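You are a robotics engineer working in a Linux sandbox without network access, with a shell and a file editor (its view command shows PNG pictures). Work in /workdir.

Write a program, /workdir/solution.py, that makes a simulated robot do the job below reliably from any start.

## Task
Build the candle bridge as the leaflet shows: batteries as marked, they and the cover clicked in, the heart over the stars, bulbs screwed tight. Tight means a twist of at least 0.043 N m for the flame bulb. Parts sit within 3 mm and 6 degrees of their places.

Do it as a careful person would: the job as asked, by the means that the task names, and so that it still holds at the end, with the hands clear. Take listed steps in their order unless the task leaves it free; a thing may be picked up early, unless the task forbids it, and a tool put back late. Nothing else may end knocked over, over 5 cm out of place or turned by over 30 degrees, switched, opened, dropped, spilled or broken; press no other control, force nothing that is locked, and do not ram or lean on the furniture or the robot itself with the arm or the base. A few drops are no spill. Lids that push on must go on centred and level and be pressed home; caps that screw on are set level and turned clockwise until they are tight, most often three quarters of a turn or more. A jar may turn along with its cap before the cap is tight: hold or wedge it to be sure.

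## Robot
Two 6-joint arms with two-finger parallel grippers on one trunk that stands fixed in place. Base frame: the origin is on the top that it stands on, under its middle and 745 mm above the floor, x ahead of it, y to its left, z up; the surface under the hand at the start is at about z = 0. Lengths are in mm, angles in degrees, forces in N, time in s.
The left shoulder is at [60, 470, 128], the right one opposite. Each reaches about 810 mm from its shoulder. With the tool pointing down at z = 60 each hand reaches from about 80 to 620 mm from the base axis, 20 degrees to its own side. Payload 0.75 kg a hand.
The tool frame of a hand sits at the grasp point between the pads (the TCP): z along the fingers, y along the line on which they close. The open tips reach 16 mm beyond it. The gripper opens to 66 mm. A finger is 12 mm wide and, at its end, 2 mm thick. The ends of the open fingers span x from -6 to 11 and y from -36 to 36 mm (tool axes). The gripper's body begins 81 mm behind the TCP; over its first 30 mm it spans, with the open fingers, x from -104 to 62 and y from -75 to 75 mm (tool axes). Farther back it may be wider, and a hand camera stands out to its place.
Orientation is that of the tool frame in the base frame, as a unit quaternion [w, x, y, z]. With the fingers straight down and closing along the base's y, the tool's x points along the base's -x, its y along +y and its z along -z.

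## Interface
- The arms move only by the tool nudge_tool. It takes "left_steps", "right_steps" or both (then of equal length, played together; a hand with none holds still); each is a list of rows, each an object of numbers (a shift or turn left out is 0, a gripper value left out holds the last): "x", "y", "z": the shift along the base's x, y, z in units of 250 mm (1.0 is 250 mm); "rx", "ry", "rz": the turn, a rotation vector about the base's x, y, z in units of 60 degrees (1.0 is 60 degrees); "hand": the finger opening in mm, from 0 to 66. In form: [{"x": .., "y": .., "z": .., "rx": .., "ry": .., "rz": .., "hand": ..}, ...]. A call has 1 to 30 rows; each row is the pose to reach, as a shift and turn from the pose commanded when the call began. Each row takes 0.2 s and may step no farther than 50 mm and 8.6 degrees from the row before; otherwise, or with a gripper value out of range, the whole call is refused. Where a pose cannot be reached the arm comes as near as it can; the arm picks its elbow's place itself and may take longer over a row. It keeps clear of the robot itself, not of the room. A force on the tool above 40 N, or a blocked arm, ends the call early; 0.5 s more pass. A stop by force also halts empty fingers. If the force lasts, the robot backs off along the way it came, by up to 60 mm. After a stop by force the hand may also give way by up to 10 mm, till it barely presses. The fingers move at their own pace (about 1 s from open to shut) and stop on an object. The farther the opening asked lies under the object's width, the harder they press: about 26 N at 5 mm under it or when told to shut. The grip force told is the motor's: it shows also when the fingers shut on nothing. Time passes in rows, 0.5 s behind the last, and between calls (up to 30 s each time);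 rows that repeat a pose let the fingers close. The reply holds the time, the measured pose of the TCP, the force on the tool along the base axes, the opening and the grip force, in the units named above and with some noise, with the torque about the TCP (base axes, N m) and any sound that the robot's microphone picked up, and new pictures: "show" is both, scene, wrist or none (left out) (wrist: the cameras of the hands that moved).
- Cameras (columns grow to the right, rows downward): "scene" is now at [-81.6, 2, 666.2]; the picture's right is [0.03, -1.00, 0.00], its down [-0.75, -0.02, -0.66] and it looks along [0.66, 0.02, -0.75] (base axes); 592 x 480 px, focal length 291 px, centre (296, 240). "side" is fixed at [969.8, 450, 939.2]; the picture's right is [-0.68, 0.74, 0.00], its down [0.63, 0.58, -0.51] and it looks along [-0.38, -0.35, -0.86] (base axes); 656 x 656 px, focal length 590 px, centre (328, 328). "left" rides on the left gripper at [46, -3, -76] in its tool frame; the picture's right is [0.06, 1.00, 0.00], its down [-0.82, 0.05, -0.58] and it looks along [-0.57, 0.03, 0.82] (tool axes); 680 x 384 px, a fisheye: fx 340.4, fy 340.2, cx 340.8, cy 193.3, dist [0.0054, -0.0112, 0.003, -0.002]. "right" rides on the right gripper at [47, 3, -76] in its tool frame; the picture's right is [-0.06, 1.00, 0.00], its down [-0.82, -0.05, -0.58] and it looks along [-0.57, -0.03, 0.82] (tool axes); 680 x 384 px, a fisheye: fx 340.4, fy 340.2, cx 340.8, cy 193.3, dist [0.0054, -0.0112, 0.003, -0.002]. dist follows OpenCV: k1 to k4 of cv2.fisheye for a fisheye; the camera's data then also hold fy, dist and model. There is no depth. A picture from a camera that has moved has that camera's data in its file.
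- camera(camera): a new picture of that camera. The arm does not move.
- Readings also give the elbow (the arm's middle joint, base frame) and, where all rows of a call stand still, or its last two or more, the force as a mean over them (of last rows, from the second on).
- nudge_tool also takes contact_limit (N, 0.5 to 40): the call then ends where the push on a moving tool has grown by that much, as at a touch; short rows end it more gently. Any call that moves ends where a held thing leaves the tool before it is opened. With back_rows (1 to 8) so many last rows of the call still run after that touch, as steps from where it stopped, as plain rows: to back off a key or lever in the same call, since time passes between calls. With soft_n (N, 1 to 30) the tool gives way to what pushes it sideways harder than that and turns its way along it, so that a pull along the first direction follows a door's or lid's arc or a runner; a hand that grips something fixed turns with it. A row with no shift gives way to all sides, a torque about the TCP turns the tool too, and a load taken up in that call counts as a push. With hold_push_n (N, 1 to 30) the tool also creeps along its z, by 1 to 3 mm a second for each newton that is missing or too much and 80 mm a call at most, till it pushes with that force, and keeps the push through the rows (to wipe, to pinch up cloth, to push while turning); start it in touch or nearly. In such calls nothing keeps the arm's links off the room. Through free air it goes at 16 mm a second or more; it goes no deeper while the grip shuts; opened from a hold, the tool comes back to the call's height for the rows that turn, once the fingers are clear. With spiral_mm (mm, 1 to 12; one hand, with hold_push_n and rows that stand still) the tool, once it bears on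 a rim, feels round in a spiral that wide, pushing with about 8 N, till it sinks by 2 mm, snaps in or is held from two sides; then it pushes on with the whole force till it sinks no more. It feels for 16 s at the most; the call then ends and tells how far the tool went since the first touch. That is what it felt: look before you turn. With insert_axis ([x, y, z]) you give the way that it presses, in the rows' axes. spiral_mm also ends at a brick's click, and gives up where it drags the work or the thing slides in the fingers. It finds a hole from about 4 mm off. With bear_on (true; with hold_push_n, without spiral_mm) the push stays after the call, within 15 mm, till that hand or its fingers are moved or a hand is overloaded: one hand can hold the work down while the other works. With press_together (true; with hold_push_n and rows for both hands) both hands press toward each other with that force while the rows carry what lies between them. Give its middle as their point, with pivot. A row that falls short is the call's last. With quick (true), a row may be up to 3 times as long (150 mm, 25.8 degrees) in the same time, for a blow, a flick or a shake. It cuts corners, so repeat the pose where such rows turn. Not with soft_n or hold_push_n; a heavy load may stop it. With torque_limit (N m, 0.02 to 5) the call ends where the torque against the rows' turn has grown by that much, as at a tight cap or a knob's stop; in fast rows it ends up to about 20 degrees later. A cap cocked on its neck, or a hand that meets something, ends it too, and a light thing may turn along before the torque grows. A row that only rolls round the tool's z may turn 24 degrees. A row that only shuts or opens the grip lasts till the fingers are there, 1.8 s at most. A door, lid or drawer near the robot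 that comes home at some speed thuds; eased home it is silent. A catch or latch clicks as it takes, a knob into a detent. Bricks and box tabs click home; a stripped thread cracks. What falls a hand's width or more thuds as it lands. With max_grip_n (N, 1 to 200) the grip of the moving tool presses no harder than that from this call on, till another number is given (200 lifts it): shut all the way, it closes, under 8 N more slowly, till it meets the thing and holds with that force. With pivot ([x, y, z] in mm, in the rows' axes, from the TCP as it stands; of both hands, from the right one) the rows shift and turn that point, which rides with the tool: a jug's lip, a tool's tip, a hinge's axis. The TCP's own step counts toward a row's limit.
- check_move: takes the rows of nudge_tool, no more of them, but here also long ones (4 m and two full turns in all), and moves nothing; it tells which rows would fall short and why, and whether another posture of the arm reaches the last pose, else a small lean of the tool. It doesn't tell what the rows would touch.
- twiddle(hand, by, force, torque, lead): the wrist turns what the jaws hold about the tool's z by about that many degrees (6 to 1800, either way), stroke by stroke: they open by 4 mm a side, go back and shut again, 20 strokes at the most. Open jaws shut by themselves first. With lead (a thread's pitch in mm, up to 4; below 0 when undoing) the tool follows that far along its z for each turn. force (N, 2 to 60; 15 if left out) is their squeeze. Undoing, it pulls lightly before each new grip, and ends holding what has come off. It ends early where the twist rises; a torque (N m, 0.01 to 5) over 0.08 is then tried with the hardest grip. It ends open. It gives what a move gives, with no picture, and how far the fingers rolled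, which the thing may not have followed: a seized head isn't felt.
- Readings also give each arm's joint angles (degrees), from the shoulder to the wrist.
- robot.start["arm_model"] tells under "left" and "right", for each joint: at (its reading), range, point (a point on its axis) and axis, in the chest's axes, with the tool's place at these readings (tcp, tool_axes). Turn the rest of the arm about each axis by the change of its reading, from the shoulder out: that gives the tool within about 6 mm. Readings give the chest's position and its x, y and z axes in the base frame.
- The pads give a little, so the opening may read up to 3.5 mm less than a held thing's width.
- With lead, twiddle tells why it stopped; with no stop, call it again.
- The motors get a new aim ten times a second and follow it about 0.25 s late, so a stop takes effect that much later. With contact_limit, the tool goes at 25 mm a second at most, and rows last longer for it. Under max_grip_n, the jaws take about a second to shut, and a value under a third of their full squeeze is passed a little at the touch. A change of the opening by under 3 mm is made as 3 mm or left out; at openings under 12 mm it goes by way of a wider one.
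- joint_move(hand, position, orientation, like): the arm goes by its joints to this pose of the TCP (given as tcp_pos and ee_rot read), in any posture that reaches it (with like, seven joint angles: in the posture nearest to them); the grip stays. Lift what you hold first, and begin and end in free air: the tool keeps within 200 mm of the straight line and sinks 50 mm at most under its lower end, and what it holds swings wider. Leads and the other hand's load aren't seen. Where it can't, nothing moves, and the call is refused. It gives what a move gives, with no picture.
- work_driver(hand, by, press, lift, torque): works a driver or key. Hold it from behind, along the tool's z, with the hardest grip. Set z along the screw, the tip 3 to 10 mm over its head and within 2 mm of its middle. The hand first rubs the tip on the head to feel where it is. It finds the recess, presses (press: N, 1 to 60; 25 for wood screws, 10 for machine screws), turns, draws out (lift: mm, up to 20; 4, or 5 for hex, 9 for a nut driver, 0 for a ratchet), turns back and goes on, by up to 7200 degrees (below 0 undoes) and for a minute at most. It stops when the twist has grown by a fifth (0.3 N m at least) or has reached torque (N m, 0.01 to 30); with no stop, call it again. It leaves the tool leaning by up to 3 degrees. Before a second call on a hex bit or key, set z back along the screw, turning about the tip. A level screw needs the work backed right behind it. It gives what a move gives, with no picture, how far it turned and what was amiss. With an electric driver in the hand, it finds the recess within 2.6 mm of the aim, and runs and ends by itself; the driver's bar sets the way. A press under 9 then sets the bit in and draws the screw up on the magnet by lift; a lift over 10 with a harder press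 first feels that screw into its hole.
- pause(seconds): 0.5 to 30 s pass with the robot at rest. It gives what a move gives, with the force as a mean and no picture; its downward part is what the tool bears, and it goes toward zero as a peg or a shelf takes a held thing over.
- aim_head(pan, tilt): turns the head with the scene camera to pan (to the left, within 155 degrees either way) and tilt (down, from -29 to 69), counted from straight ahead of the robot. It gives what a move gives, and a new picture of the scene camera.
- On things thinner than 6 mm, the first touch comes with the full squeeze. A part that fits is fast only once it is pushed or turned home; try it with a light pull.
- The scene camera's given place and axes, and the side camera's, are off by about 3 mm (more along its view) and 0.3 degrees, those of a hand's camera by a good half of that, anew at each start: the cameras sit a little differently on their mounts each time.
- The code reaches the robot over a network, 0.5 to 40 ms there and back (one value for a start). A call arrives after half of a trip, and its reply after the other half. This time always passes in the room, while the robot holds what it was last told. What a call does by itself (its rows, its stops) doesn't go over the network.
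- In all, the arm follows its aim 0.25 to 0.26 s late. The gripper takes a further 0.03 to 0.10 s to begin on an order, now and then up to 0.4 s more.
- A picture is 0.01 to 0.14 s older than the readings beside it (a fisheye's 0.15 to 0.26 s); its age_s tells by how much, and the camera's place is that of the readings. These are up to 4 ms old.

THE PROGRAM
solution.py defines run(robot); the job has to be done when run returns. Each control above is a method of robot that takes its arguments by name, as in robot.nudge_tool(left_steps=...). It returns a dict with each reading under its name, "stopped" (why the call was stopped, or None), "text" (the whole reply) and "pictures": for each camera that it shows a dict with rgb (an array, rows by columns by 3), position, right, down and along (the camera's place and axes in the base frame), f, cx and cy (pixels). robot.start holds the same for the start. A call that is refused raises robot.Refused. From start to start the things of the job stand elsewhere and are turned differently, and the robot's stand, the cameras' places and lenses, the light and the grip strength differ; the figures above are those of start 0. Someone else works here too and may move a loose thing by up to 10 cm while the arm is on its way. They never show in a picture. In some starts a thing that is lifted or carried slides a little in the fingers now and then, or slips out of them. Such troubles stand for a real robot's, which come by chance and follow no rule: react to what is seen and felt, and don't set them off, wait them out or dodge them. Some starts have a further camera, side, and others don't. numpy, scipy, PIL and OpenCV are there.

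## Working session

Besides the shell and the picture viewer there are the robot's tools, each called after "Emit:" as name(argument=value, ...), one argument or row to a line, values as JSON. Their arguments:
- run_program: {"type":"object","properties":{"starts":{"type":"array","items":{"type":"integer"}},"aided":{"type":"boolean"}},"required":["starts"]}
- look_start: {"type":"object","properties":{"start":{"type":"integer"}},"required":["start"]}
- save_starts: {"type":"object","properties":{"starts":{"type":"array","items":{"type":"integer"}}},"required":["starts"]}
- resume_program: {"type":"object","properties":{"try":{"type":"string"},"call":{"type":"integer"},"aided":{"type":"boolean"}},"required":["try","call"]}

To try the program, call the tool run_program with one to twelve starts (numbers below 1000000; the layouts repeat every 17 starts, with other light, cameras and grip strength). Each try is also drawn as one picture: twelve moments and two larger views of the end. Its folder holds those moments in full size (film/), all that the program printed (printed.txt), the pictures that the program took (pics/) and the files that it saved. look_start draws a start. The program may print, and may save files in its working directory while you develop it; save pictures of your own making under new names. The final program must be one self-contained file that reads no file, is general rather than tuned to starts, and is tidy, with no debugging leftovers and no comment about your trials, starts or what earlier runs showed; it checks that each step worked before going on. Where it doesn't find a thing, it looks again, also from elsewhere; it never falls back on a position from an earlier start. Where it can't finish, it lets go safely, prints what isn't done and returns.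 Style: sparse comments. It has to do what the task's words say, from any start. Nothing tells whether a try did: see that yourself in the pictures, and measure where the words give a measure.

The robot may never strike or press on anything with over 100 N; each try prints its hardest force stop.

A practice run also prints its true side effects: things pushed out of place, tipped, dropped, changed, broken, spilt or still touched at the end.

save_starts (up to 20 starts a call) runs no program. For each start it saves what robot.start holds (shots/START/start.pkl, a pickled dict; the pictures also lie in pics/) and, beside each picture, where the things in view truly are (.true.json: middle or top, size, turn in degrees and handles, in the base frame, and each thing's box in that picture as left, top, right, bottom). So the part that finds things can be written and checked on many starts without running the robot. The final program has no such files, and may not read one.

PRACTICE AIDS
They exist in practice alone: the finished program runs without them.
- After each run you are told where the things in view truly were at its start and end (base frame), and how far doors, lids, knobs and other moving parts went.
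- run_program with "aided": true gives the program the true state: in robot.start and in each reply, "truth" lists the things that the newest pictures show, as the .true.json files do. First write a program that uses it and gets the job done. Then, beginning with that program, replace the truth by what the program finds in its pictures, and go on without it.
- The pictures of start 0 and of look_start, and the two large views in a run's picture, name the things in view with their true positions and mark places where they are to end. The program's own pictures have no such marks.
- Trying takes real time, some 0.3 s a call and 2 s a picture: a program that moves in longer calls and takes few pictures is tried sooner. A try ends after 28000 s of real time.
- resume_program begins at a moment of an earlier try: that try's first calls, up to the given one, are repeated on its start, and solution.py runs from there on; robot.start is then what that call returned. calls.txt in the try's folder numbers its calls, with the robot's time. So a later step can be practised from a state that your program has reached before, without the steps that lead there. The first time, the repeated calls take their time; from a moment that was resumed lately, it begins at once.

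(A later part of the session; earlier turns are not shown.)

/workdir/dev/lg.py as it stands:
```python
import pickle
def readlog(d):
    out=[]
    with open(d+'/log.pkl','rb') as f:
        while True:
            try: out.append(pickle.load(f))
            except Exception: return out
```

```bash
cd /workdir; cat src/40_arm.py src/45_bench.py
```

```text
# ---------------------------------------------------------------- arms

UPPER, FORE, HAND, BEND, STRETCH = 305.85, 300., 199.9, 11.227, 600.
JOINT_LOW, JOINT_HIGH = np.array([-120, -70, 14, -170, 8, -171]), np.array([120, 68, 160, 170, 123, 171])
MOUNTS = {'left': at(46.6, -2.65, -76.1) @ turn([-28.06, -26.42, 83.62]),
          'right': at(46.9, 2.45, -76.3) @ turn([-26.9, -28.45, 90.22])}
WANDER = np.array([1.2, 1.2, 1.2, .3, .3, .3])
STILL = np.array([.025, .12, .12, .08, .08, .12])
SOFTNESS = np.array([0, 12., 14., 40., 40., 0]) / 1000
OPEN = 66.
UPPER_ARM = upper_arm_shape()


def links(q):
    """Frames at the elbow, the wrist and the grasp point, from the shoulder."""
    elbow = turn(Z * q[0]) @ turn(Y * (q[1] + BEND)) @ at(z=UPPER)
    wrist = elbow @ turn(Y * (q[2] - BEND)) @ at(z=FORE)
    return elbow, wrist, wrist @ turn(Z * q[3]) @ turn(Y * q[4]) @ turn(Z * q[5]) @ at(z=HAND)


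def joints(T):
    w = carry(T, -Z * HAND)
    d = np.clip(norm(w), 100, UPPER + FORE - .01)
    shoulder = angle_between(w, Z) - np.arccos((d * d + UPPER ** 2 - FORE ** 2) / (2 * d * UPPER)) / RAD - BEND
    elbow = 180 - np.arccos((UPPER ** 2 + FORE ** 2 - d * d) / (2 * UPPER * FORE)) / RAD + BEND
    M = (turn(Z * heading(w)) @ turn(Y * (shoulder + elbow))).T @ T
    return np.array([heading(w), shoulder, elbow, heading(M[:3, 2]), angle_between(M[:3, 2], Z),
                     heading((-M[2, 0], M[2, 1]))])


def jacobian(q):
    T = links(q)[2]
    return np.array([twist_between(T, links(q + d * 1e-3)[2]) * 1e3 for d in np.eye(6)]).T


def lag(q, way, weight=0.):
    """How far each joint's command must lead it, against weight and friction, when it moves that way."""
    elbow, wrist, tool = (pos(T) @ turn(Z * q[0])[:3, 0] for T in links(q))
    out = (elbow + wrist) / 2
    up = np.array([.17, -.5, .05, .13, .12, .15])
    down = -np.array([.17, .9 + .003 * out, .85, .13, .3, .15])
    return (up + down) / 2 + way * (up - down) / 2 + weight * jacobian(q)[2] * SOFTNESS


def eased(distance, angle, step):
    """Shares of a move that eases in and out, one for each row."""
    n = int(np.ceil(1.5 * max(distance / step, angle / min(6., step / 2), 1)))
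    s = np.arange(1, n + 1) / n
    return s * s * (3 - 2 * s)


def line(A, B, step=30.):
    w = twist_between(A, B)
    return [twisted(A, w * s) for s in eased(norm(w[:3]), norm(w[3:]), step)]


def skin(low, high, gap):
    """Points on the faces of a box."""
    grid = np.stack(np.meshgrid(*[np.linspace(a, b, int((b - a) / gap) + 2) for a, b in zip(low, high)]), -1)
    return grid[((grid == low) | (grid == high)).any(-1)]


BODY = [((-22, -76, -104), (22, 76, -78)), ((22, -13, -97), (63, 13, -75)), ((-106, -30, -148), (-30, 30, -100))]
BODY_POINTS = np.vstack([skin(*box, gap) for box, gap in zip(BODY, (13, 13, 20))])


def hand_shape(opening):
    s = finger_shape(opening).box((-38, -38, -240), (38, 38, -100))
    for box in BODY:
        s.box(*box)
    return s


def hand_points(opening):
    """Points on the hull of the gripper, in the tool frame."""
    slices = np.vstack(finger_shape(opening).corners).reshape(-1, 2, 4, 3)
    rims = np.concatenate([slices, (slices + slices[:, :, [1, 3, 0, 2]]) / 2], 2)
    return np.vstack([BODY_POINTS, np.linspace(rims[:, 0], rims[:, 1], 3, endpoint=False).reshape(-1, 3)])


class Arm:
    """One arm. Poses given to it and taken from it are true ones: it learns its own errors from its camera."""

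    def __init__(self, robot, side):
        self.robot, self.side = robot, side
        start = robot.start
        self.base = at(*np.add(start['arm_model'][side]['point'][1], np.round(start['chest position'])))
        self.mirror = np.array([-1, 1, 1, -1, 1, -1]) if side == 'left' else np.ones(6)
        # Joint offsets, the camera's place on its mount, and a twist for what these leave unexplained nearby.
        self.errors = np.zeros(18)
        self.covariance = np.diag(np.r_[1.5, 1.2, 1.5, 3, 2.5, 2.5, 1.6, 1.6, 1.6, .15, .15, .15, WANDER] ** 2)
        self.q = self.command = self.held = self.grip = self.dropped = self.stopped = self.view = None
        self.span, self.snapped = 0., False
        self.take(start)
        self.rest()

    # ---- state

    def take(self, reply):
        w, x, y, z = reply[self.side + '_ee_rot']
        T = at(*reply[self.side + '_tcp_pos'])
        T[:3, :3] = Rotation.from_quat([x, y, z, w]).as_matrix()
        q = np.delete(reply[self.side + '_joint angles'], 2) * self.mirror
        sureness = np.array([.5, .5, .5, .9, .9, .9])
        J, miss = jacobian(q) * sureness[:, None], twist_between(self.base @ links(q)[2], T) * sureness
        q = q + np.linalg.solve(J.T @ J + np.eye(6), J.T @ miss)
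        if self.q is not None:
            w = twist_between(links(self.q)[2], links(q)[2])
            keep = np.r_[np.ones(12), np.full(6, np.exp(-(norm(w[:3]) + 2 * norm(w[3:])) / 400))]
            self.errors *= keep
            self.covariance *= np.outer(keep, keep)
            self.covariance[12:, 12:] += np.diag(WANDER ** 2 * (1.01 - keep[12:] ** 2))
        self.q, self.reply, self.opening = q, reply, reply[self.side + '_opening']
        self.snapped |= any(sound in str(reply.get('heard')) for sound in ('snap', 'click'))

    def _tool(self, errors):
        return twisted(self.base @ links(self.q + errors[:6])[2], errors[12:])

    def _camera(self, errors):
        return self._tool(errors) @ twisted(MOUNTS[self.side], errors[6:12])

    @property
    def pose(self):
        return self._tool(self.errors)

    @property
    def mount(self):
        return twisted(MOUNTS[self.side], self.errors[6:12])

    @property
    def weight(self):
        return self.held.weight if self.held else 0.

    @property
    def twist(self):
        """The torque with which the roll joint turns clockwise, its own friction included."""
        return -float(self.pose[:3, 2] @ self.reply[self.side + '_torque'])

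    def bearing(self, point):
        return heading(point - pos(self.base))

    def joints_for(self, T):
        return joints(inv(self.base) @ twisted(T, -self.errors[12:])) - self.errors[:6]

    def stretch(self, T):
        """The distance from shoulder to wrist, as the motors would read it, or in truth if that is more."""
        true = norm(carry(T, -Z * HAND) - pos(self.base))
        return max(true, norm(pos(links(self.joints_for(T))[1])))

    def reaches(self, T, spare=0.):
        q, play = self.joints_for(T), max(-spare / 2, 0)
        return (self.stretch(T) <= STRETCH - spare
                and bool(np.all((q > JOINT_LOW - play) & (q < JOINT_HIGH + play))))

    def within(self, T, spare=6.):
        """T, drawn toward the shoulder and turned as far as the joints require."""
        for _ in range(6):
            over = self.stretch(T) - STRETCH + spare
            if over > 0:
                T = shifted(T, unit((pos(self.base) - carry(T, -Z * HAND)) * (1, 1, 0)) * (over + .5))
        q = self.joints_for(T)
        return T @ inv(links(q)[2]) @ links(np.clip(q, JOINT_LOW + 1, JOINT_HIGH - 1))[2]

    def hull(self, T, opening=None, load=True):
        """Centres and radii of balls that stand for the forearm, the gripper and what it holds."""
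        elbow, wrist, _ = (pos(self.base @ frame) for frame in links(joints(inv(self.base) @ T)))
        arm = np.vstack([np.linspace(elbow, wrist, 8), np.linspace(wrist, carry(T, -Z * 135), 3)[1:]])
        hand = hand_points(self.opening if opening is None else opening)
        if self.held and load:
            hand = np.vstack([hand, carry(self.held.place, np.vstack(self.held.shape.corners))])
        return np.vstack([arm, carry(T, hand)]), np.r_[np.full(len(arm), 38.), np.zeros(len(hand))]

    def elbow_room(self, T, points):
        q = joints(inv(self.base) @ T)
        return UPPER_ARM.gap(carry(inv(self.base @ turn(Z * q[0]) @ turn(Y * q[1])), points)).min()

    # ---- seeing

    def look(self):
        picture = self.robot.camera(camera=self.side)['pictures'][self.side]
        view = View(picture)
        view.pose, self.view = self._camera(self.errors), view
        view.blocker = Shape().add(finger_shape(self.opening), inv(self.mount))
        view.slopes_of_camera = np.array([twist_between(view.pose, self._camera(self.errors + d * 1e-3)) * 1e3
                                          for d in np.eye(18)]).T
        J = view.slopes_of_camera
        view.doubt = np.linalg.cholesky(J @ self.covariance @ J.T + np.diag([.2, .2, .2, .06, .06, .06]) ** 2)
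        return view

    def learn(self, fit):
        """Takes in what a fit has shown about the camera's pose."""
        view = fit.view
        after = np.linalg.inv(np.eye(len(fit.z)) + fit.information)[:6, :6]
        gain = self.covariance @ view.slopes_of_camera.T @ np.linalg.inv(view.doubt.T)
        self.errors = self.errors + gain @ fit.z[:6]
        self.covariance = self.covariance - gain @ (np.eye(6) - after) @ gain.T
        view.pose, view.doubt = self._camera(self.errors), np.zeros((6, 0))
        return view.pose @ inv(fit.camera) @ fit.pose

    def find_fingertips(self):
        """Measures where the camera sits on the hand, from the open fingers in its picture."""
        view = self.look()
        view.pose, view.blocker = self.mount, Shape()
        view.doubt = np.linalg.cholesky(self.covariance[6:12, 6:12])
        fit = Fit(view, fingertip_shape(self.opening), np.eye(4), np.zeros((6, 0)))
        if fit.good(.75):
            view.slopes_of_camera = np.eye(18)[6:12]
            self.learn(fit)

    # ---- moving

    def _rows(self, commands, hand):
        rows, last = [], self.command
        for command in commands:
            w = twist_between(last, command)
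            n = int(np.ceil(max(norm(w[:3]) / 48, norm(w[3:]) / 8.3, 1e-6)))
            rows += [twisted(last, w * (k + 1) / n) for k in range(n)]
            last = command
        for i in range(0, len(rows), 20 if len(rows) > 30 else 30):
            part = rows[i:i + (20 if len(rows) > 30 else 30)]
            steps = [dict(zip(('x', 'y', 'z', 'rx', 'ry', 'rz'),
                              map(float, twist_between(self.command, row) / (250, 250, 250, 60, 60, 60))))
                     for row in part]
            yield part[-1], [dict(step, hand=float(hand)) for step in steps] if hand is not None else steps

    def _lead(self, q, way):
        return self.base @ links(q + lag(q, way, self.weight))[2]

    def rest(self):
        """Lets the arm rest where it is, with no push. This also makes its command known again."""
        self.command = self._lead(self.q, 0)
        x, y, z, w = Rotation.from_matrix(self.command[:3, :3]).as_quat().tolist()
        self.take(self.robot.joint_move(hand=self.side, position=pos(self.command).tolist(), orientation=[w, x, y, z],
                                        like=list(self.reply[self.side + '_joint angles'])))

    def send(self, commands, hand=None, **options):
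        """Plays raw commands; tells whether they ran to their end."""
        for end, steps in self._rows(commands, hand):
            self.take(self.robot.nudge_tool(**{self.side + '_steps': steps}, **options))
            self.stopped = self.reply['stopped']
            if self.stopped:
                self.rest()
            else:
                self.command = end
            if hand is None and self.held and (self.opening < self.span - 3 or 'left the' in (self.stopped or '')):
                self.dropped = self.let_go()
                raise Trouble(f'the {self.dropped.kind} slipped out')
            if self.stopped:
                return False
        return True

    def follow(self, poses):
        """Passes through the poses, one a row, each joint led by its lag; the move may end in touch."""
        commands, last, way = [], self.q, np.zeros(6)
        for q in map(self.joints_for, poses):
            moves = abs(q - last) > STILL
            way, last = np.where(moves, np.sign(q - last), way), np.where(moves, q, last)
            commands.append(self._lead(q, way))
        return self.send(commands + commands[-1:] * 2)

    def glide(self, goal, step):
        return self.follow(line(self.pose, goal, step))

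    def go(self, goal, step=30.):
        """A straight move through free air."""
        if not self.glide(goal, step):
            raise Trouble(f'the {self.side} arm was stopped on its way')

    def swing(self, A, B, step):
        """Poses from A to B with all joints turning evenly."""
        a, b = (joints(inv(self.base) @ T) for T in (A, B))
        return [self.base @ links(a + s * (b - a))[2] for s in eased(norm(pos(B) - pos(A)), abs(b - a).max(), step)]

    def settle(self, T, across=.4, upright=1.5, tries=10):
        """Homes in on T through free air; joints that are in place are left idle in their play."""
        goal = self.joints_for(T)
        for _ in range(tries):
            miss = twist_between(self.pose, T)
            if norm(miss[:2]) < across and abs(miss[2]) < upright and norm(miss[3:]) < across + .15:
                return True
            need = goal - self.q
            way = np.sign(need) * (abs(need) > STILL)
            lead = joints(inv(self.base) @ self.command) - self.q
            edge = lag(goal, .85 * way, self.weight)
            lead = edge + way * np.clip(way * (lead - edge), 0, .5)
            if not self.send([self.base @ links(np.where(way, goal, self.q) + lead)[2]] * 3):
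                raise Trouble(f'the {self.side} arm was stopped on its way')
        return False

    def bear(self, T, force, rows=3):
        """Pushes straight down with about that force from T, or falls through to where the push is spent."""
        q = self.joints_for(T)
        way = np.sign(np.linalg.lstsq(jacobian(q), -np.eye(6)[2], rcond=None)[0]) * (0, 1, 1, 0, 1, 0)
        goal = self.base @ links(q + lag(q, way, self.weight - force))[2]
        return self.send(line(self.command, goal, 8.) + [goal] * rows)

    def roll(self, angle):
        """Turns the last joint alone, clockwise for a hand that points down."""
        parts = int(abs(angle) // 90) + 1
        return self.send([self.command @ turn(Z * angle * min(k + 1, parts) / parts) for k in range(parts + 1)])

    def fingers(self, opening, **options):
        self.send([self.command] * 3, opening, **options)

    def hold(self, thing, place):
        thing.origin = thing.pose
        thing.put(self, place)
        self.held, self.grip, self.span, self.snapped = thing, place, self.opening, False

    def let_go(self):
        thing, self.held = self.held, None
        thing.put(None, thing.pose)
        return thing
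# ---------------------------------------------------------------- the bench: what is where, and how to get there

TIPS = at(-2.5, 0, -17)
TILTS = range(0, 46, 2)
SURE = .62
SHEET_RIM = np.linspace(SHEET, np.roll(SHEET, 1, 0), 40).reshape(-1, 3)
WEIGHTS = {'plinth': 4.5, 'battery': .7, 'cover': .4, 'arch': 1.6}


class Thing:
    """A thing lies free, or rides at its place on a host: another thing or an arm."""

    def __init__(self, kind, shape, pose):
        self.kind, self.shape, self.weight = kind, shape, WEIGHTS.get(kind, 0.)
        self.origin, self.askew = pose, False
        self.put(None, pose, 6.)

    @property
    def pose(self):
        return self.place if self.host is None else self.host.pose @ self.place

    def put(self, host, place, doubt=3.):
        self.host, self.place, self.doubt, self.lost = host, place, doubt, False

    def part_of(self, other):
        return self is other or isinstance(self.host, Thing) and self.host.part_of(other)


def vantage(arm, eye, target):
    """The tool's pose that puts its camera at a point, looking at another."""
    T = downward(heading(target - eye), angle_between(target - eye, -Z) - 35)
    return shifted(T, eye - pos(T @ arm.mount))


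class Bench:
    def __init__(self, robot):
        self.robot = robot
        self.arms = self.left, self.right = Arm(robot, 'left'), Arm(robot, 'right')
        self.things, self.trays, self.plinth, self.leaflet = [], [], None, None

    def add(self, kind, shape, pose):
        self.things.append(Thing(kind, shape, pose))
        return self.things[-1]

    def other(self, arm):
        return self.right if arm is self.left else self.left

    # ---- getting about

    def obstacles(self, arm, skip, points, within):
        """The solids near some points, but for the arm's own and the skipped things."""
        room, other = Shape(), self.other(arm)
        if other not in skip:
            room.add(hand_shape(other.opening), other.pose)
        for thing in self.things:
            radius = np.linalg.norm(np.vstack(thing.shape.corners), axis=1).max()
            near = np.linalg.norm(points - pos(thing.pose), axis=1).min() < radius + within
            if near and thing not in skip and thing is not arm.held:
                room.add(thing.shape, thing.pose, edges=False)
        return room

    def clearance(self, arm, poses, skip=(), opening=None, load=True):
        hulls = [arm.hull(T, opening, load) for T in poses]
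        room = self.obstacles(arm, skip, np.vstack([points[::3] for points, _ in hulls]), 70)
        room.box((-2000, -2000, -50), (2000, 2000, -4))
        gaps = [(room.gap(points) - radii).min() for points, radii in hulls]
        if self.leaflet and self.leaflet not in skip:
            gaps = np.minimum(gaps, [arm.elbow_room(T, carry(self.leaflet.pose, SHEET_RIM)) for T in poses])
        return np.array(gaps)

    def tucked(self, arm, T, spare=6.):
        """T, drawn in until the arm reaches it with its elbow clear of the leaflet."""
        for more in range(0, 40, 4):
            pose = arm.within(T, spare + more)
            if not self.leaflet or arm.elbow_room(pose, carry(self.leaflet.pose, SHEET_RIM)) > 8:
                break
        return pose

    def choose(self, arm, options, poses, skip=(), opening=None, ease=20, load=False):
        """The first option for which the arm reaches all of poses(option) with ease and keeps clear."""
        gaps = {}
        for spare, margin in ((ease, 6), (14, 6), (8, 4), (2, 1)):
            for i, option in enumerate(options):
                if all(arm.reaches(T, spare) for T in poses(option)):
                    if i not in gaps:
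                        gaps[i] = self.clearance(arm, poses(option), skip, opening, load).min()
                    if gaps[i] >= margin:
                        return option
        raise OutOfReach(f'the {arm.side} arm finds no posture for it')

    def route(self, arm, goal, margin):
        """A clear way to the goal: direct, or else up, across and down."""
        start, step = arm.pose, 16 if arm.held else 30
        ends = self.clearance(arm, [start, goal])
        best = -np.inf, -np.inf, None
        for height in (0, *np.arange(min(start[2, 3], goal[2, 3]) + 30, 420, 30)):
            a, b = (self.tucked(arm, up(T, height - T[2, 3])) if height > T[2, 3] else T for T in (start, goal))
            rise, fall = ([] if A is B else line(A, B, step) for A, B in ((start, a), (b, goal)))
            poses = rise + arm.swing(a, b, 1.5 * step) + fall
            if not all(arm.reaches(T, -4) for T in poses):
                continue
            near = [np.array([norm(pos(T) - pos(end)) for T in poses]) for end in (start, goal)]
            need = np.minimum(np.minimum(ends[0] - 1 + .15 * near[0], ends[1] - 1 + .15 * near[1]), margin)
            gaps = self.clearance(arm, poses)
            if (gaps - need).min() > best[0]:
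                best = (gaps - need).min(), gaps.min(), poses
            if best[0] >= 0:
                break
        spare, gap, poses = best
        if spare < -margin / 2 and gap < 3:
            raise Trouble(f'no clear way for the {arm.side} arm')
        return poses

    def travel(self, arm, goal, margin=22.):
        if not arm.follow(self.route(arm, goal, margin)):
            raise Trouble(f'the {arm.side} arm was stopped on its way')

    def home(self, arm):
        return at(310, arm.base[1, 3] * 1.08, 300) @ downward(0)

    def park(self, arm):
        if norm(pos(arm.pose) - pos(self.home(arm))) > 30:
            self.travel(arm, self.home(arm))

    # ---- seeing

    def parts_of(self, thing):
        return [part for part in self.things if part.part_of(thing)]

    def whole(self, thing):
        """The shape of a thing with all that rides on it."""
        shape = Shape()
        for part in self.parts_of(thing):
            shape.add(part.shape, inv(thing.pose) @ part.pose)
        return shape

    def fit(self, arm, view, shape, pose, give, skip, **options):
        """Fits a shape, minding what else stands in the camera's way."""
        own = view.blocker
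        sights = np.linspace(pos(view.pose), pos(pose), 6)
        view.blocker = Shape().add(own).add(self.obstacles(arm, skip, sights, 60), inv(view.pose), edges=False)
        fit = Fit(view, shape, pose, give, **options)
        view.blocker = own
        return fit

    def sight(self, arm, thing, view=None, least=.45):
        """Fits a free thing in the arm's picture; updates its pose and the arm's calibration."""
        view = view or arm.look()
        give = slack(thing.doubt, 7, 6, 6) if thing.askew else slack(thing.doubt, .2, .05, thing.doubt / 3)
        fit = self.fit(arm, view, self.whole(thing), thing.pose, give, self.parts_of(thing))
        if not fit.good(least, 20) or least >= SURE and fit.weakest < .3:
            return None
        thing.put(None, arm.learn(fit) if fit.k else fit.pose)
        return fit

    def need(self, arm, thing, view=None, least=.45):
        fit = self.sight(arm, thing, view, least)
        if fit is None:
            raise Trouble(f'the {thing.kind} is not where it was')
        return fit
```

```bash
cd /workdir; cat dev/tools.py; cat dev/logger.py; cat dev/devlib.py; ls runs/039_start82 | head -30; sed -n 1,200p runs/039_start82/notes.txt | grep -n -i -A40 "cover" | head -120
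```

```text
import sys,glob,pickle,json,time
sys.path.insert(0,'/workdir/dev')
from lg import readlog
import os
for _f in sorted(glob.glob('/workdir/'+os.environ.get('SRC','src')+'/*.py')): exec(compile(open(_f).read(),_f,'exec'))
np.set_printoptions(precision=2,suppress=True,linewidth=220)
COL=[(0,0,255),(255,255,255),(255,0,255),(255,128,0),(0,255,255),(0,255,0),(255,255,0),(200,255,200),(128,128,255)]
def draw(view,items,s=1,gamma=.75,text=None,block=False):
    im=(255*(view.rgb[:,:,::-1]/255.)**gamma).astype(np.uint8)
    if block:
        g=np.stack(np.meshgrid(np.arange(im.shape[1]*1.),np.arange(im.shape[0]*1.)),-1)[::2,::2]
        m=view.clear(view.rays(g.reshape(-1,2))@view.pose[:3,:3]*200).reshape(g.shape[:2]).astype(np.uint8)
        cs,_=cv2.findContours(m,cv2.RETR_LIST,cv2.CHAIN_APPROX_NONE); cv2.drawContours(im,[c*2 for c in cs],-1,(0,255,0),1)
    if s!=1: im=cv2.resize(im,None,fx=s,fy=s,interpolation=cv2.INTER_CUBIC)
    for it in items:
        if isinstance(it,Fit): shape,T=it.shape,inv(it.camera)@it.pose
        else: shape,T=it[0],inv(view.pose)@it[1]
        p,o,k=shape.edges(pos(inv(T))); q=carry(T,p); ok=view.clear(q)
        for u,kk in zip(view.pixels(q[ok]),k[ok]): cv2.circle(im,tuple(int(v) for v in np.round(((u+.5)*s-.5)*8)),8,(0,255,0) if isinstance(it,Fit) else COL[kk],-1,cv2.LINE_AA,3)
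    if text: cv2.putText(im,text,(3,14),0,.5,(0,0,0),3); cv2.putText(im,text,(3,14),0,.5,(255,255,255),1)
    return im
def sheet(ims,cols,name='/workdir/tmp/a.png'):
    H=max(i.shape[0] for i in ims);W=max(i.shape[1] for i in ims)
    ims=[cv2.copyMakeBorder(i,0,H-i.shape[0],0,W-i.shape[1],0) for i in ims]
    while len(ims)%cols: ims.append(ims[0]*0)
    cv2.imwrite(name,np.vstack([np.hstack(ims[i:i+cols]) for i in range(0,len(ims),cols)]))
def rect_im(view,T,xr,yr,s=4,gamma=.7):
    x,y=np.meshgrid(np.arange(xr[0],xr[1],1/s),np.arange(yr[1],yr[0],-1/s))
    uv=view.project(carry(T,np.stack([x,y,0*x],-1))).astype(np.float32)
    im=np.clip(cv2.remap(view.rgb[:,:,::-1].copy(),uv[...,0],uv[...,1],cv2.INTER_CUBIC),0,255); im=(255*(im/255.)**gamma).astype(np.uint8)
    st=5 if s>=6 else 10
    for v in range(int(np.ceil(xr[0]/st)*st),int(xr[1]),st):
        a=int((v-xr[0])*s); cv2.line(im,(a,0),(a,6),(0,255,0))
        if v%(2*st)==0: cv2.putText(im,str(v),(a-8,18),0,.35,(0,255,0))
    for v in range(int(np.ceil(yr[0]/st)*st),int(yr[1]),st):
        a=int((yr[1]-v)*s); cv2.line(im,(0,a),(6,a),(0,255,0)); cv2.putText(im,str(v),(8,a+3),0,.35,(0,255,0))
    return im

from scipy.spatial import cKDTree
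def refine(make,theta,obs,sigma=3.,iters=6,reach0=5,verbose=True):
    """obs: list of (view, pose, slack, camera, extra); make(theta, extra)->Shape"""
    theta=np.array(theta,float); t0=theta.copy(); sigma=np.broadcast_to(sigma,theta.shape); fits=[None]*len(obs)
    for it in range(iters):
        H=np.diag(1/sigma**2); g=-(theta-t0)/sigma**2; reach=max(2.5,reach0-it); tot=[0,0]
        for i,(v,pose,sl,cam,extra) in enumerate(obs):
            sh=make(theta,extra)
            if fits[i] is None: fits[i]=Fit(v,sh,pose,sl,cam)
            f=fits[i]; f.shape=sh; f._refine(reach); f._refine(reach); f.camera,f.pose=f._poses(f.z)
            q,out,kind,moves=f._edges(f.z)
            if len(q)<8: continue
            off,sure=f._offsets(q,out,kind,reach); mm=v.mm_per_px(q); tot[0]+=f.matched; tot[1]+=f.seen
            Jz=np.einsum('ni,nik->nk',out,moves)/mm[:,None]; T=inv(f.camera)@f.pose; Jt=[]
            for j in range(len(theta)):
                t=theta.copy(); t[j]+=.01; p=carry(T,make(t,extra).edges(pos(inv(T)))[0]); d,k=cKDTree(p).query(q)
                Jt.append(np.where(d<.05,((p[k]-q)*out).sum(1),0)/.01/mm)
            Jt=np.array(Jt).T; sp=reach/4; w=sure/(1+(off/sp)**2)**2/(1.5*sp)**2
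            A=Jz.T@(w[:,None]*Jz)+np.eye(Jz.shape[1]); B=Jz.T@(w[:,None]*Jt); gz=Jz.T@(w*off)-f.z
            H+=Jt.T@(w[:,None]*Jt)-B.T@np.linalg.solve(A,B); g+=Jt.T@(w*off)-B.T@np.linalg.solve(A,gz)
        theta+=np.linalg.solve(H,g)*1.3
        if verbose: print(it,theta,tot)
    print('sd',np.sqrt(np.diag(np.linalg.inv(H))))
    return theta,fits

class _U(pickle.Unpickler):
    def persistent_load(self, n): return globals()[n]
def loadjob(path):
    return _U(open('/workdir/runs/' + path + '.ckpt', 'rb')).load()
class Replay:
    """feeds logged pictures to an arm's look()"""
    def __init__(s): s.rep=None
    def camera(s, camera): return s.rep
def views(run, job, side):
    arm=getattr(job,side); arm.robot=Replay()
    for i,(n,k,r) in enumerate(readlog('/workdir/runs/'+run)):
        if r and side+'_tcp_pos' in r: arm.take(r)
        if n=='camera' and k['camera']==side:
            arm.robot.rep=r; yield i,arm.look()
def resid(f,s=2,gamma=.6,gain=6):
    v=f.view; im=draw(v,[],s=s,gamma=gamma); q,out,kind,_=f._edges(f.z); off,sure=f._offsets(q,out,kind,2.5)
    u=v.pixels(q); n=unit(v.pixels(q+.2*out)-u)
    for a,b,o,su in zip(u,n,off,sure):
        p=((a+.5)*s-.5); c=(0,255,0) if su>.3 and abs(o)<1.2 else (255,0,0) if su<=.3 else (0,0,255)
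        cv2.line(im,tuple(int(x) for x in p*8),tuple(int(x) for x in (p+b*o*s*gain*(su>.3))*8),c,1,cv2.LINE_AA,3); cv2.circle(im,tuple(int(x) for x in p*8),10,c,-1,cv2.LINE_AA,3)
    return im

import pickle as _pk, time as _tm
class _Logged:
    def __init__(s, robot):
        s._r = robot; s.start = robot.start; s.Refused = robot.Refused; s._f = open('log.pkl', 'wb'); s.n = 0
        _pk.dump(('start', {}, robot.start), s._f)
    def note(s, tag, **k):
        _pk.dump(('note:' + tag, k, None), s._f); s._f.flush()
    def __getattr__(s, name):
        fn = getattr(s._r, name)
        def call(**k):
            rep = fn(**k); s.n += 1
            _pk.dump((name, k, rep), s._f); s._f.flush()
            return rep
        return call
import contextlib as _ctx, pickle, time, sys as _sys, copyreg as _copyreg, traceback as _tb
np.set_printoptions(precision=1, suppress=True, linewidth=200)
_LOG = open('notes.txt', 'w')
_R = [None]; _BASE = [0]; _AIDED = [False]; _JOB = [None]; _VERB = [True]
def say(*a):
    print(*a, file=_LOG); _LOG.flush()
def ncall(): return _BASE[0] + _R[0].n
def _who(k=2, n=3):
    out = []
    f = _sys._getframe(k)
    while f and len(out) < n:
        name = f.f_code.co_name
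        if not name.startswith('_') and name not in ('run', 'attempt', '<lambda>', '<genexpr>', '<listcomp>', 'wrapped'): out.append(name)
        f = f.f_back
    return '<'.join(out)
def state(arm, tag=''):
    r = arm.reply; T = arm.pose
    say(ncall(), tag, arm.side[0], pos(T), 'F', np.array(r.get(arm.side + '_mean force', r[arm.side + '_wrist_force'])), 'tq %.2f' % arm.twist, 'open', arm.opening,
        ('held ' + str(pos(arm.held.pose))) if arm.held else '', arm.stopped or '', r.get('heard') or '')
def truth(robot, name=None):
    r = robot.camera(camera='side' if 'side' in robot.start['pictures'] else 'scene')
    return [(t['name'], t['centre'], t['yaw'], t['tilt']) for t in r.get('truth', []) if name is None or name in t['name']]
_nfit = [0]
_fit_init = Fit.__init__
def _logged_fit(self, view, shape, pose, slack, camera=True, search=True):
    _fit_init(self, view, shape, pose, slack, camera, search)
    _nfit[0] += 1
    im = (255 * (view.rgb[:, :, ::-1] / 255.) ** .75).astype(np.uint8); im = cv2.resize(im, None, fx=2, fy=2, interpolation=cv2.INTER_CUBIC)
    q, out, kind, _ = self._edges(self.z)
    if len(q) >= 4:
        off, sure = self._offsets(q, out, kind, 2.5)
        for u, ok in zip(view.pixels(q), (sure > .3) & (abs(off) < 1.2)):
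            cv2.circle(im, tuple(int(v) for v in np.round(((u + .5) * 2 - .5) * 8)), 8, (0, 255, 0) if ok else (0, 0, 255), -1, cv2.LINE_AA, 3)
    text = '%d %s %d/%d' % (_nfit[0], _who(2, 3), self.matched, self.seen)
    cv2.putText(im, text, (5, im.shape[0] - 10), 0, .8, (255, 255, 255), 2)
    cv2.imwrite('fit%03d.jpg' % _nfit[0], im, [1, 80])
    say(ncall(), '   fit', text, 'wk %.2f' % self.weakest, 'moved', twist_between(pose, self.pose), *(('cam', twist_between(view.pose, self.camera)) if self.k else ()))
Fit.__init__ = _logged_fit

def _wrap(cls, name, after):
    f = getattr(cls, name)
    def wrapped(self, *a, **k):
        r = f(self, *a, **k); after(self, r, *a, **k); return r
    setattr(cls, name, wrapped)
_wrap(Arm, 'follow', lambda s, r, poses: state(s, '%s miss %s' % (_who(3, 3), twist_between(poses[-1], s.pose)[:3])))
_wrap(Arm, 'settle', lambda s, r, T, *a, **k: state(s, 'settle %s %s' % (r, twist_between(T, s.pose))))
_wrap(Arm, 'bear', lambda s, r, T, force, *a, **k: state(s, 'bear %s' % force))
_wrap(Arm, 'fingers', lambda s, r, o, **k: state(s, 'fingers %s' % o))
_wrap(Arm, 'roll', lambda s, r, a, **k: say(ncall(), 'roll %.1f twist %.3f' % (a, s.twist), pos(s.pose), s.opening, s.stopped or ''))
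_wrap(Bench, 'choose', lambda s, r, arm, *a, **k: say(ncall(), 'choose', _who(3, 2), r.keywords if isinstance(r, partial) else pos(r) if np.ndim(r) == 2 else np.array(r)))
_wrap(Job, 'offset', lambda s, r, arm, thing, *a: say(ncall(), 'OFFSET', thing.kind, r))
_contrast = contrast
def contrast(*a):
    r = _contrast(*a); say(ncall(), 'CONTRAST', _who(2, 2), '%.2f' % r); return r
_take = Arm.take
def _logged_take(self, reply):
    _take(self, reply)
    if reply.get('heard') and _R[0]: say(ncall(), 'HEARD', reply['heard'])
    if reply.get('stopped') and _R[0]: say(ncall(), 'STOPPED', reply['stopped'], reply[self.side + '_wrist_force'])
Arm.take = _logged_take
_trouble_init = Trouble.__init__
def _logged_trouble(self, *a):
    _trouble_init(self, *a); say(ncall(), 'TROUBLE', _who(2, 4), *a)
Trouble.__init__ = _logged_trouble

_OURS = ('Job', 'Arm', 'Thing', 'Shape', 'View')
class _P(pickle.Pickler):
    def persistent_id(self, o):
        return o.__name__ if isinstance(o, type) and o.__name__ in _OURS else None
    def reducer_override(self, o):
        if type(o).__name__ in _OURS:
            d = dict(o.__dict__)
            if 'robot' in d: d['robot'] = None
            if type(o).__name__ == 'View': d.update(rgb=np.zeros(o.rgb.shape, np.uint8), log=None, _slopes={})
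            if type(o).__name__ == 'Arm': d['reply'] = {k: v for k, v in o.reply.items() if k != 'pictures'}
            return (_copyreg._reconstructor, (type(o), object, None), d)
        return NotImplemented
class _U(pickle.Unpickler):
    def persistent_load(self, n): return globals()[n]
def save(job, name):
    job._call = ncall()
    with open(name.replace(' ', '_') + '.ckpt', 'wb') as f: _P(f).dump(job)
    say('CHECKPOINT', name, 'call', ncall(), 't', max(job.left.reply['t'], job.right.reply['t']), 'cpu %.0f' % time.process_time())
def load(robot, path):
    job = _U(open('/workdir/runs/' + path.replace(' ', '_') + '.ckpt', 'rb')).load(); job.robot = job.left.robot = job.right.robot = robot
    _BASE[0] = job._call
    for t in job.things:
        make = {'ring': ring_shape, 'bulb': bulb_shape, 'battery': cell_shape, 'arch': arch_shape}.get(t.kind)
        if make: t.shape = make()
    return job
def begin(robot):
    _AIDED[0] = 'truth' in robot.start
    _R[0] = _Logged(robot)
    return _R[0]

_attempt = Job.attempt
def drive(robot, resume=None, until=None, skip=()):
    """resume = 'RUN/step done last'"""
    robot = begin(robot)
    job = load(robot, resume) if resume else Job(robot)
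    _JOB[0] = job
    todo = resume is None
    try:
        for name, step in job.steps():
            if not todo:
                todo = name == resume.split('/')[1]
                continue
            if any(name.startswith(s) for s in skip): continue
            say('STEP', name)
            if not job.attempt(name, step):
                say('GAVE UP', name); print('GAVE UP', name)
                job.finish()
                return
            if not name.startswith('clearing'): save(job, name)
            if name == until: break
        else: job.finish()
        say('DONE'); print('DONE', ncall())
    except Exception:
        say(_tb.format_exc()); print(_tb.format_exc()[-400:])


_DROPPED = []; _PLAN = {}; _STEP = [None]; _NF = [0]
def drops(robot, plan, resume=None, until=None, skip=('tightening', 'last look'), only=None):
    """plan: step name -> list of (nth carrying move, share of it) to choose from; the fingers open there once."""
    seed = int(abs(np.sum(robot.start['right_tcp_pos']) * 10 + robot.start['pictures'].get('scene', {'rgb': np.zeros(1)})['rgb'].sum())) % 100000
    rng = np.random.default_rng(seed)
    for k, v in plan.items():
        c = v[rng.integers(len(v))]
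        if c: _PLAN[k] = c
    send = Arm.send
    def dropping(self, commands, hand=None, **o):
        c = _PLAN.get(_STEP[0])
        if c and self.held and hand is None and 'follow' in _who(2, 1):
            _NF[0] += 1
            if _NF[0] == c[0]:
                del _PLAN[_STEP[0]]
                k = max(1, int(c[1] * (len(commands) - 2)))
                commands = (commands + commands[-1:] * 4)[:k + 4]
                if len(commands) > 22:
                    send(self, commands[:-16]); commands = commands[-16:]
                parts = list(Arm._rows(self, commands, None))
                if len(parts) == 1:
                    end, steps = parts[0]
                    steps = [dict(s, hand=self.span + 9.) if n >= len(steps) - 4 else s for n, s in enumerate(steps)]
                    self.take(self.robot.nudge_tool(**{self.side + '_steps': steps})); self.rest()
                    say(ncall(), 'DEVDROP', _STEP[0], c, pos(self.held.pose)); _DROPPED.append(self.held)
                    self.fingers(0); self.dropped = self.let_go()
                    raise Trouble('the thing slipped out')
        return send(self, commands, hand, **o)
    Arm.send = dropping
    search = Hands.search; misses = {}
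    def searching(self, arm, thing):
        if misses.get(id(thing), 0) >= 1: raise Trouble('(no second search)')
        try: search(self, arm, thing)
        except Trouble:
            misses[id(thing)] = misses.get(id(thing), 0) + 1; raise
        say(ncall(), 'FOUND', thing.kind, pos(thing.pose), 'x', thing.pose[:3, 0], 'z', thing.pose[:3, 2])
    Hands.search = searching
    robot = begin(robot)
    job = load(robot, resume) if resume else Job(robot)
    todo = resume is None; res = []
    try:
        for name, step in job.steps():
            if not todo:
                todo = name == resume.split('/')[1]
                continue
            if any(name.startswith(s) for s in skip) or only and name not in only: continue
            if name == 'cover' and any('LOST' in r for r in res): continue
            say('STEP', name); _STEP[0] = name; _NF[0] = 0; c = _PLAN.get(name)
            with _ctx.redirect_stdout(_LOG): ok = job.attempt(name, step, 6)
            if c or not ok: res.append('%s%s %s' % (name, c or '', 'ok' if ok else 'LOST'))
            if not ok:
                say('GAVE UP', name)
                job.finish()
                if _AIDED[0]: say('TRUTH', [t for t in truth(robot) if name.split()[0][:4] in t[0]])
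                if name in ('survey', 'plinth', 'markings', 'heart', 'arch'): break
                job.finish()
            save(job, name)
            if name == until: break
        job.finish()
    except Exception:
        say(_tb.format_exc()); print(_tb.format_exc()[-300:])
    say('RESULT', res); print(sum('ok' in r for r in res), 'ok;', [r for r in res if 'LOST' in r])


class _Enough(Exception): pass
def pullouts(robot):
    """The first stroke of each bulb is spoilt on purpose; screwing ends after the next sound stroke."""
    rng = np.random.default_rng(int(robot.start['pictures']['left']['rgb'].sum()) % 100000)
    stroke, screw, done = Job.stroke, Job.screw, {}
    def spoilt(self, arm, length, free):
        n = done[_STEP[0]] = done.get(_STEP[0], 0) + 1
        if n == 1:
            a = rng.uniform(0, 360); side = turn(Z * a)[:3, 0]; T = arm.pose; way = rng.integers(3)
            say(ncall(), 'DEVPULL', way, round(a))
            if way == 0:
                arm.glide(arm.within(shifted(T, side * 5), 1), 2.); arm.roll(-8.); arm.roll(8.)
            else:
                arm.glide(arm.within(up(T, 9), 1), 3.); arm.glide(arm.within(shifted(T, side * (4 if way == 1 else 7) + Z * 9), 1), 2.)
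                arm.glide(shifted(arm.pose, -Z * 4), 2.); arm.bear(arm.pose, 3)
        elif free < THREAD - 185: raise _Enough(arm)
        return stroke(self, arm, length, free)
    def short(self, i):
        try: screw(self, i)
        except _Enough as e:
            arm = e.args[0]; arm.rest(); arm.fingers(28); self.withdraw(arm)
    Job.stroke, Job.screw = spoilt, short
battery_1.ckpt
battery_2.ckpt
battery_3.ckpt
calls.txt
cover.ckpt
film
film.png
fit001.jpg
fit002.jpg
fit003.jpg
fit004.jpg
fit005.jpg
fit006.jpg
fit007.jpg
fit008.jpg
fit009.jpg
fit010.jpg
fit011.jpg
fit012.jpg
fit013.jpg
fit014.jpg
fit015.jpg
fit016.jpg
fit017.jpg
fit018.jpg
fit019.jpg
fit020.jpg
fit021.jpg
fit022.jpg
fit023.jpg
```

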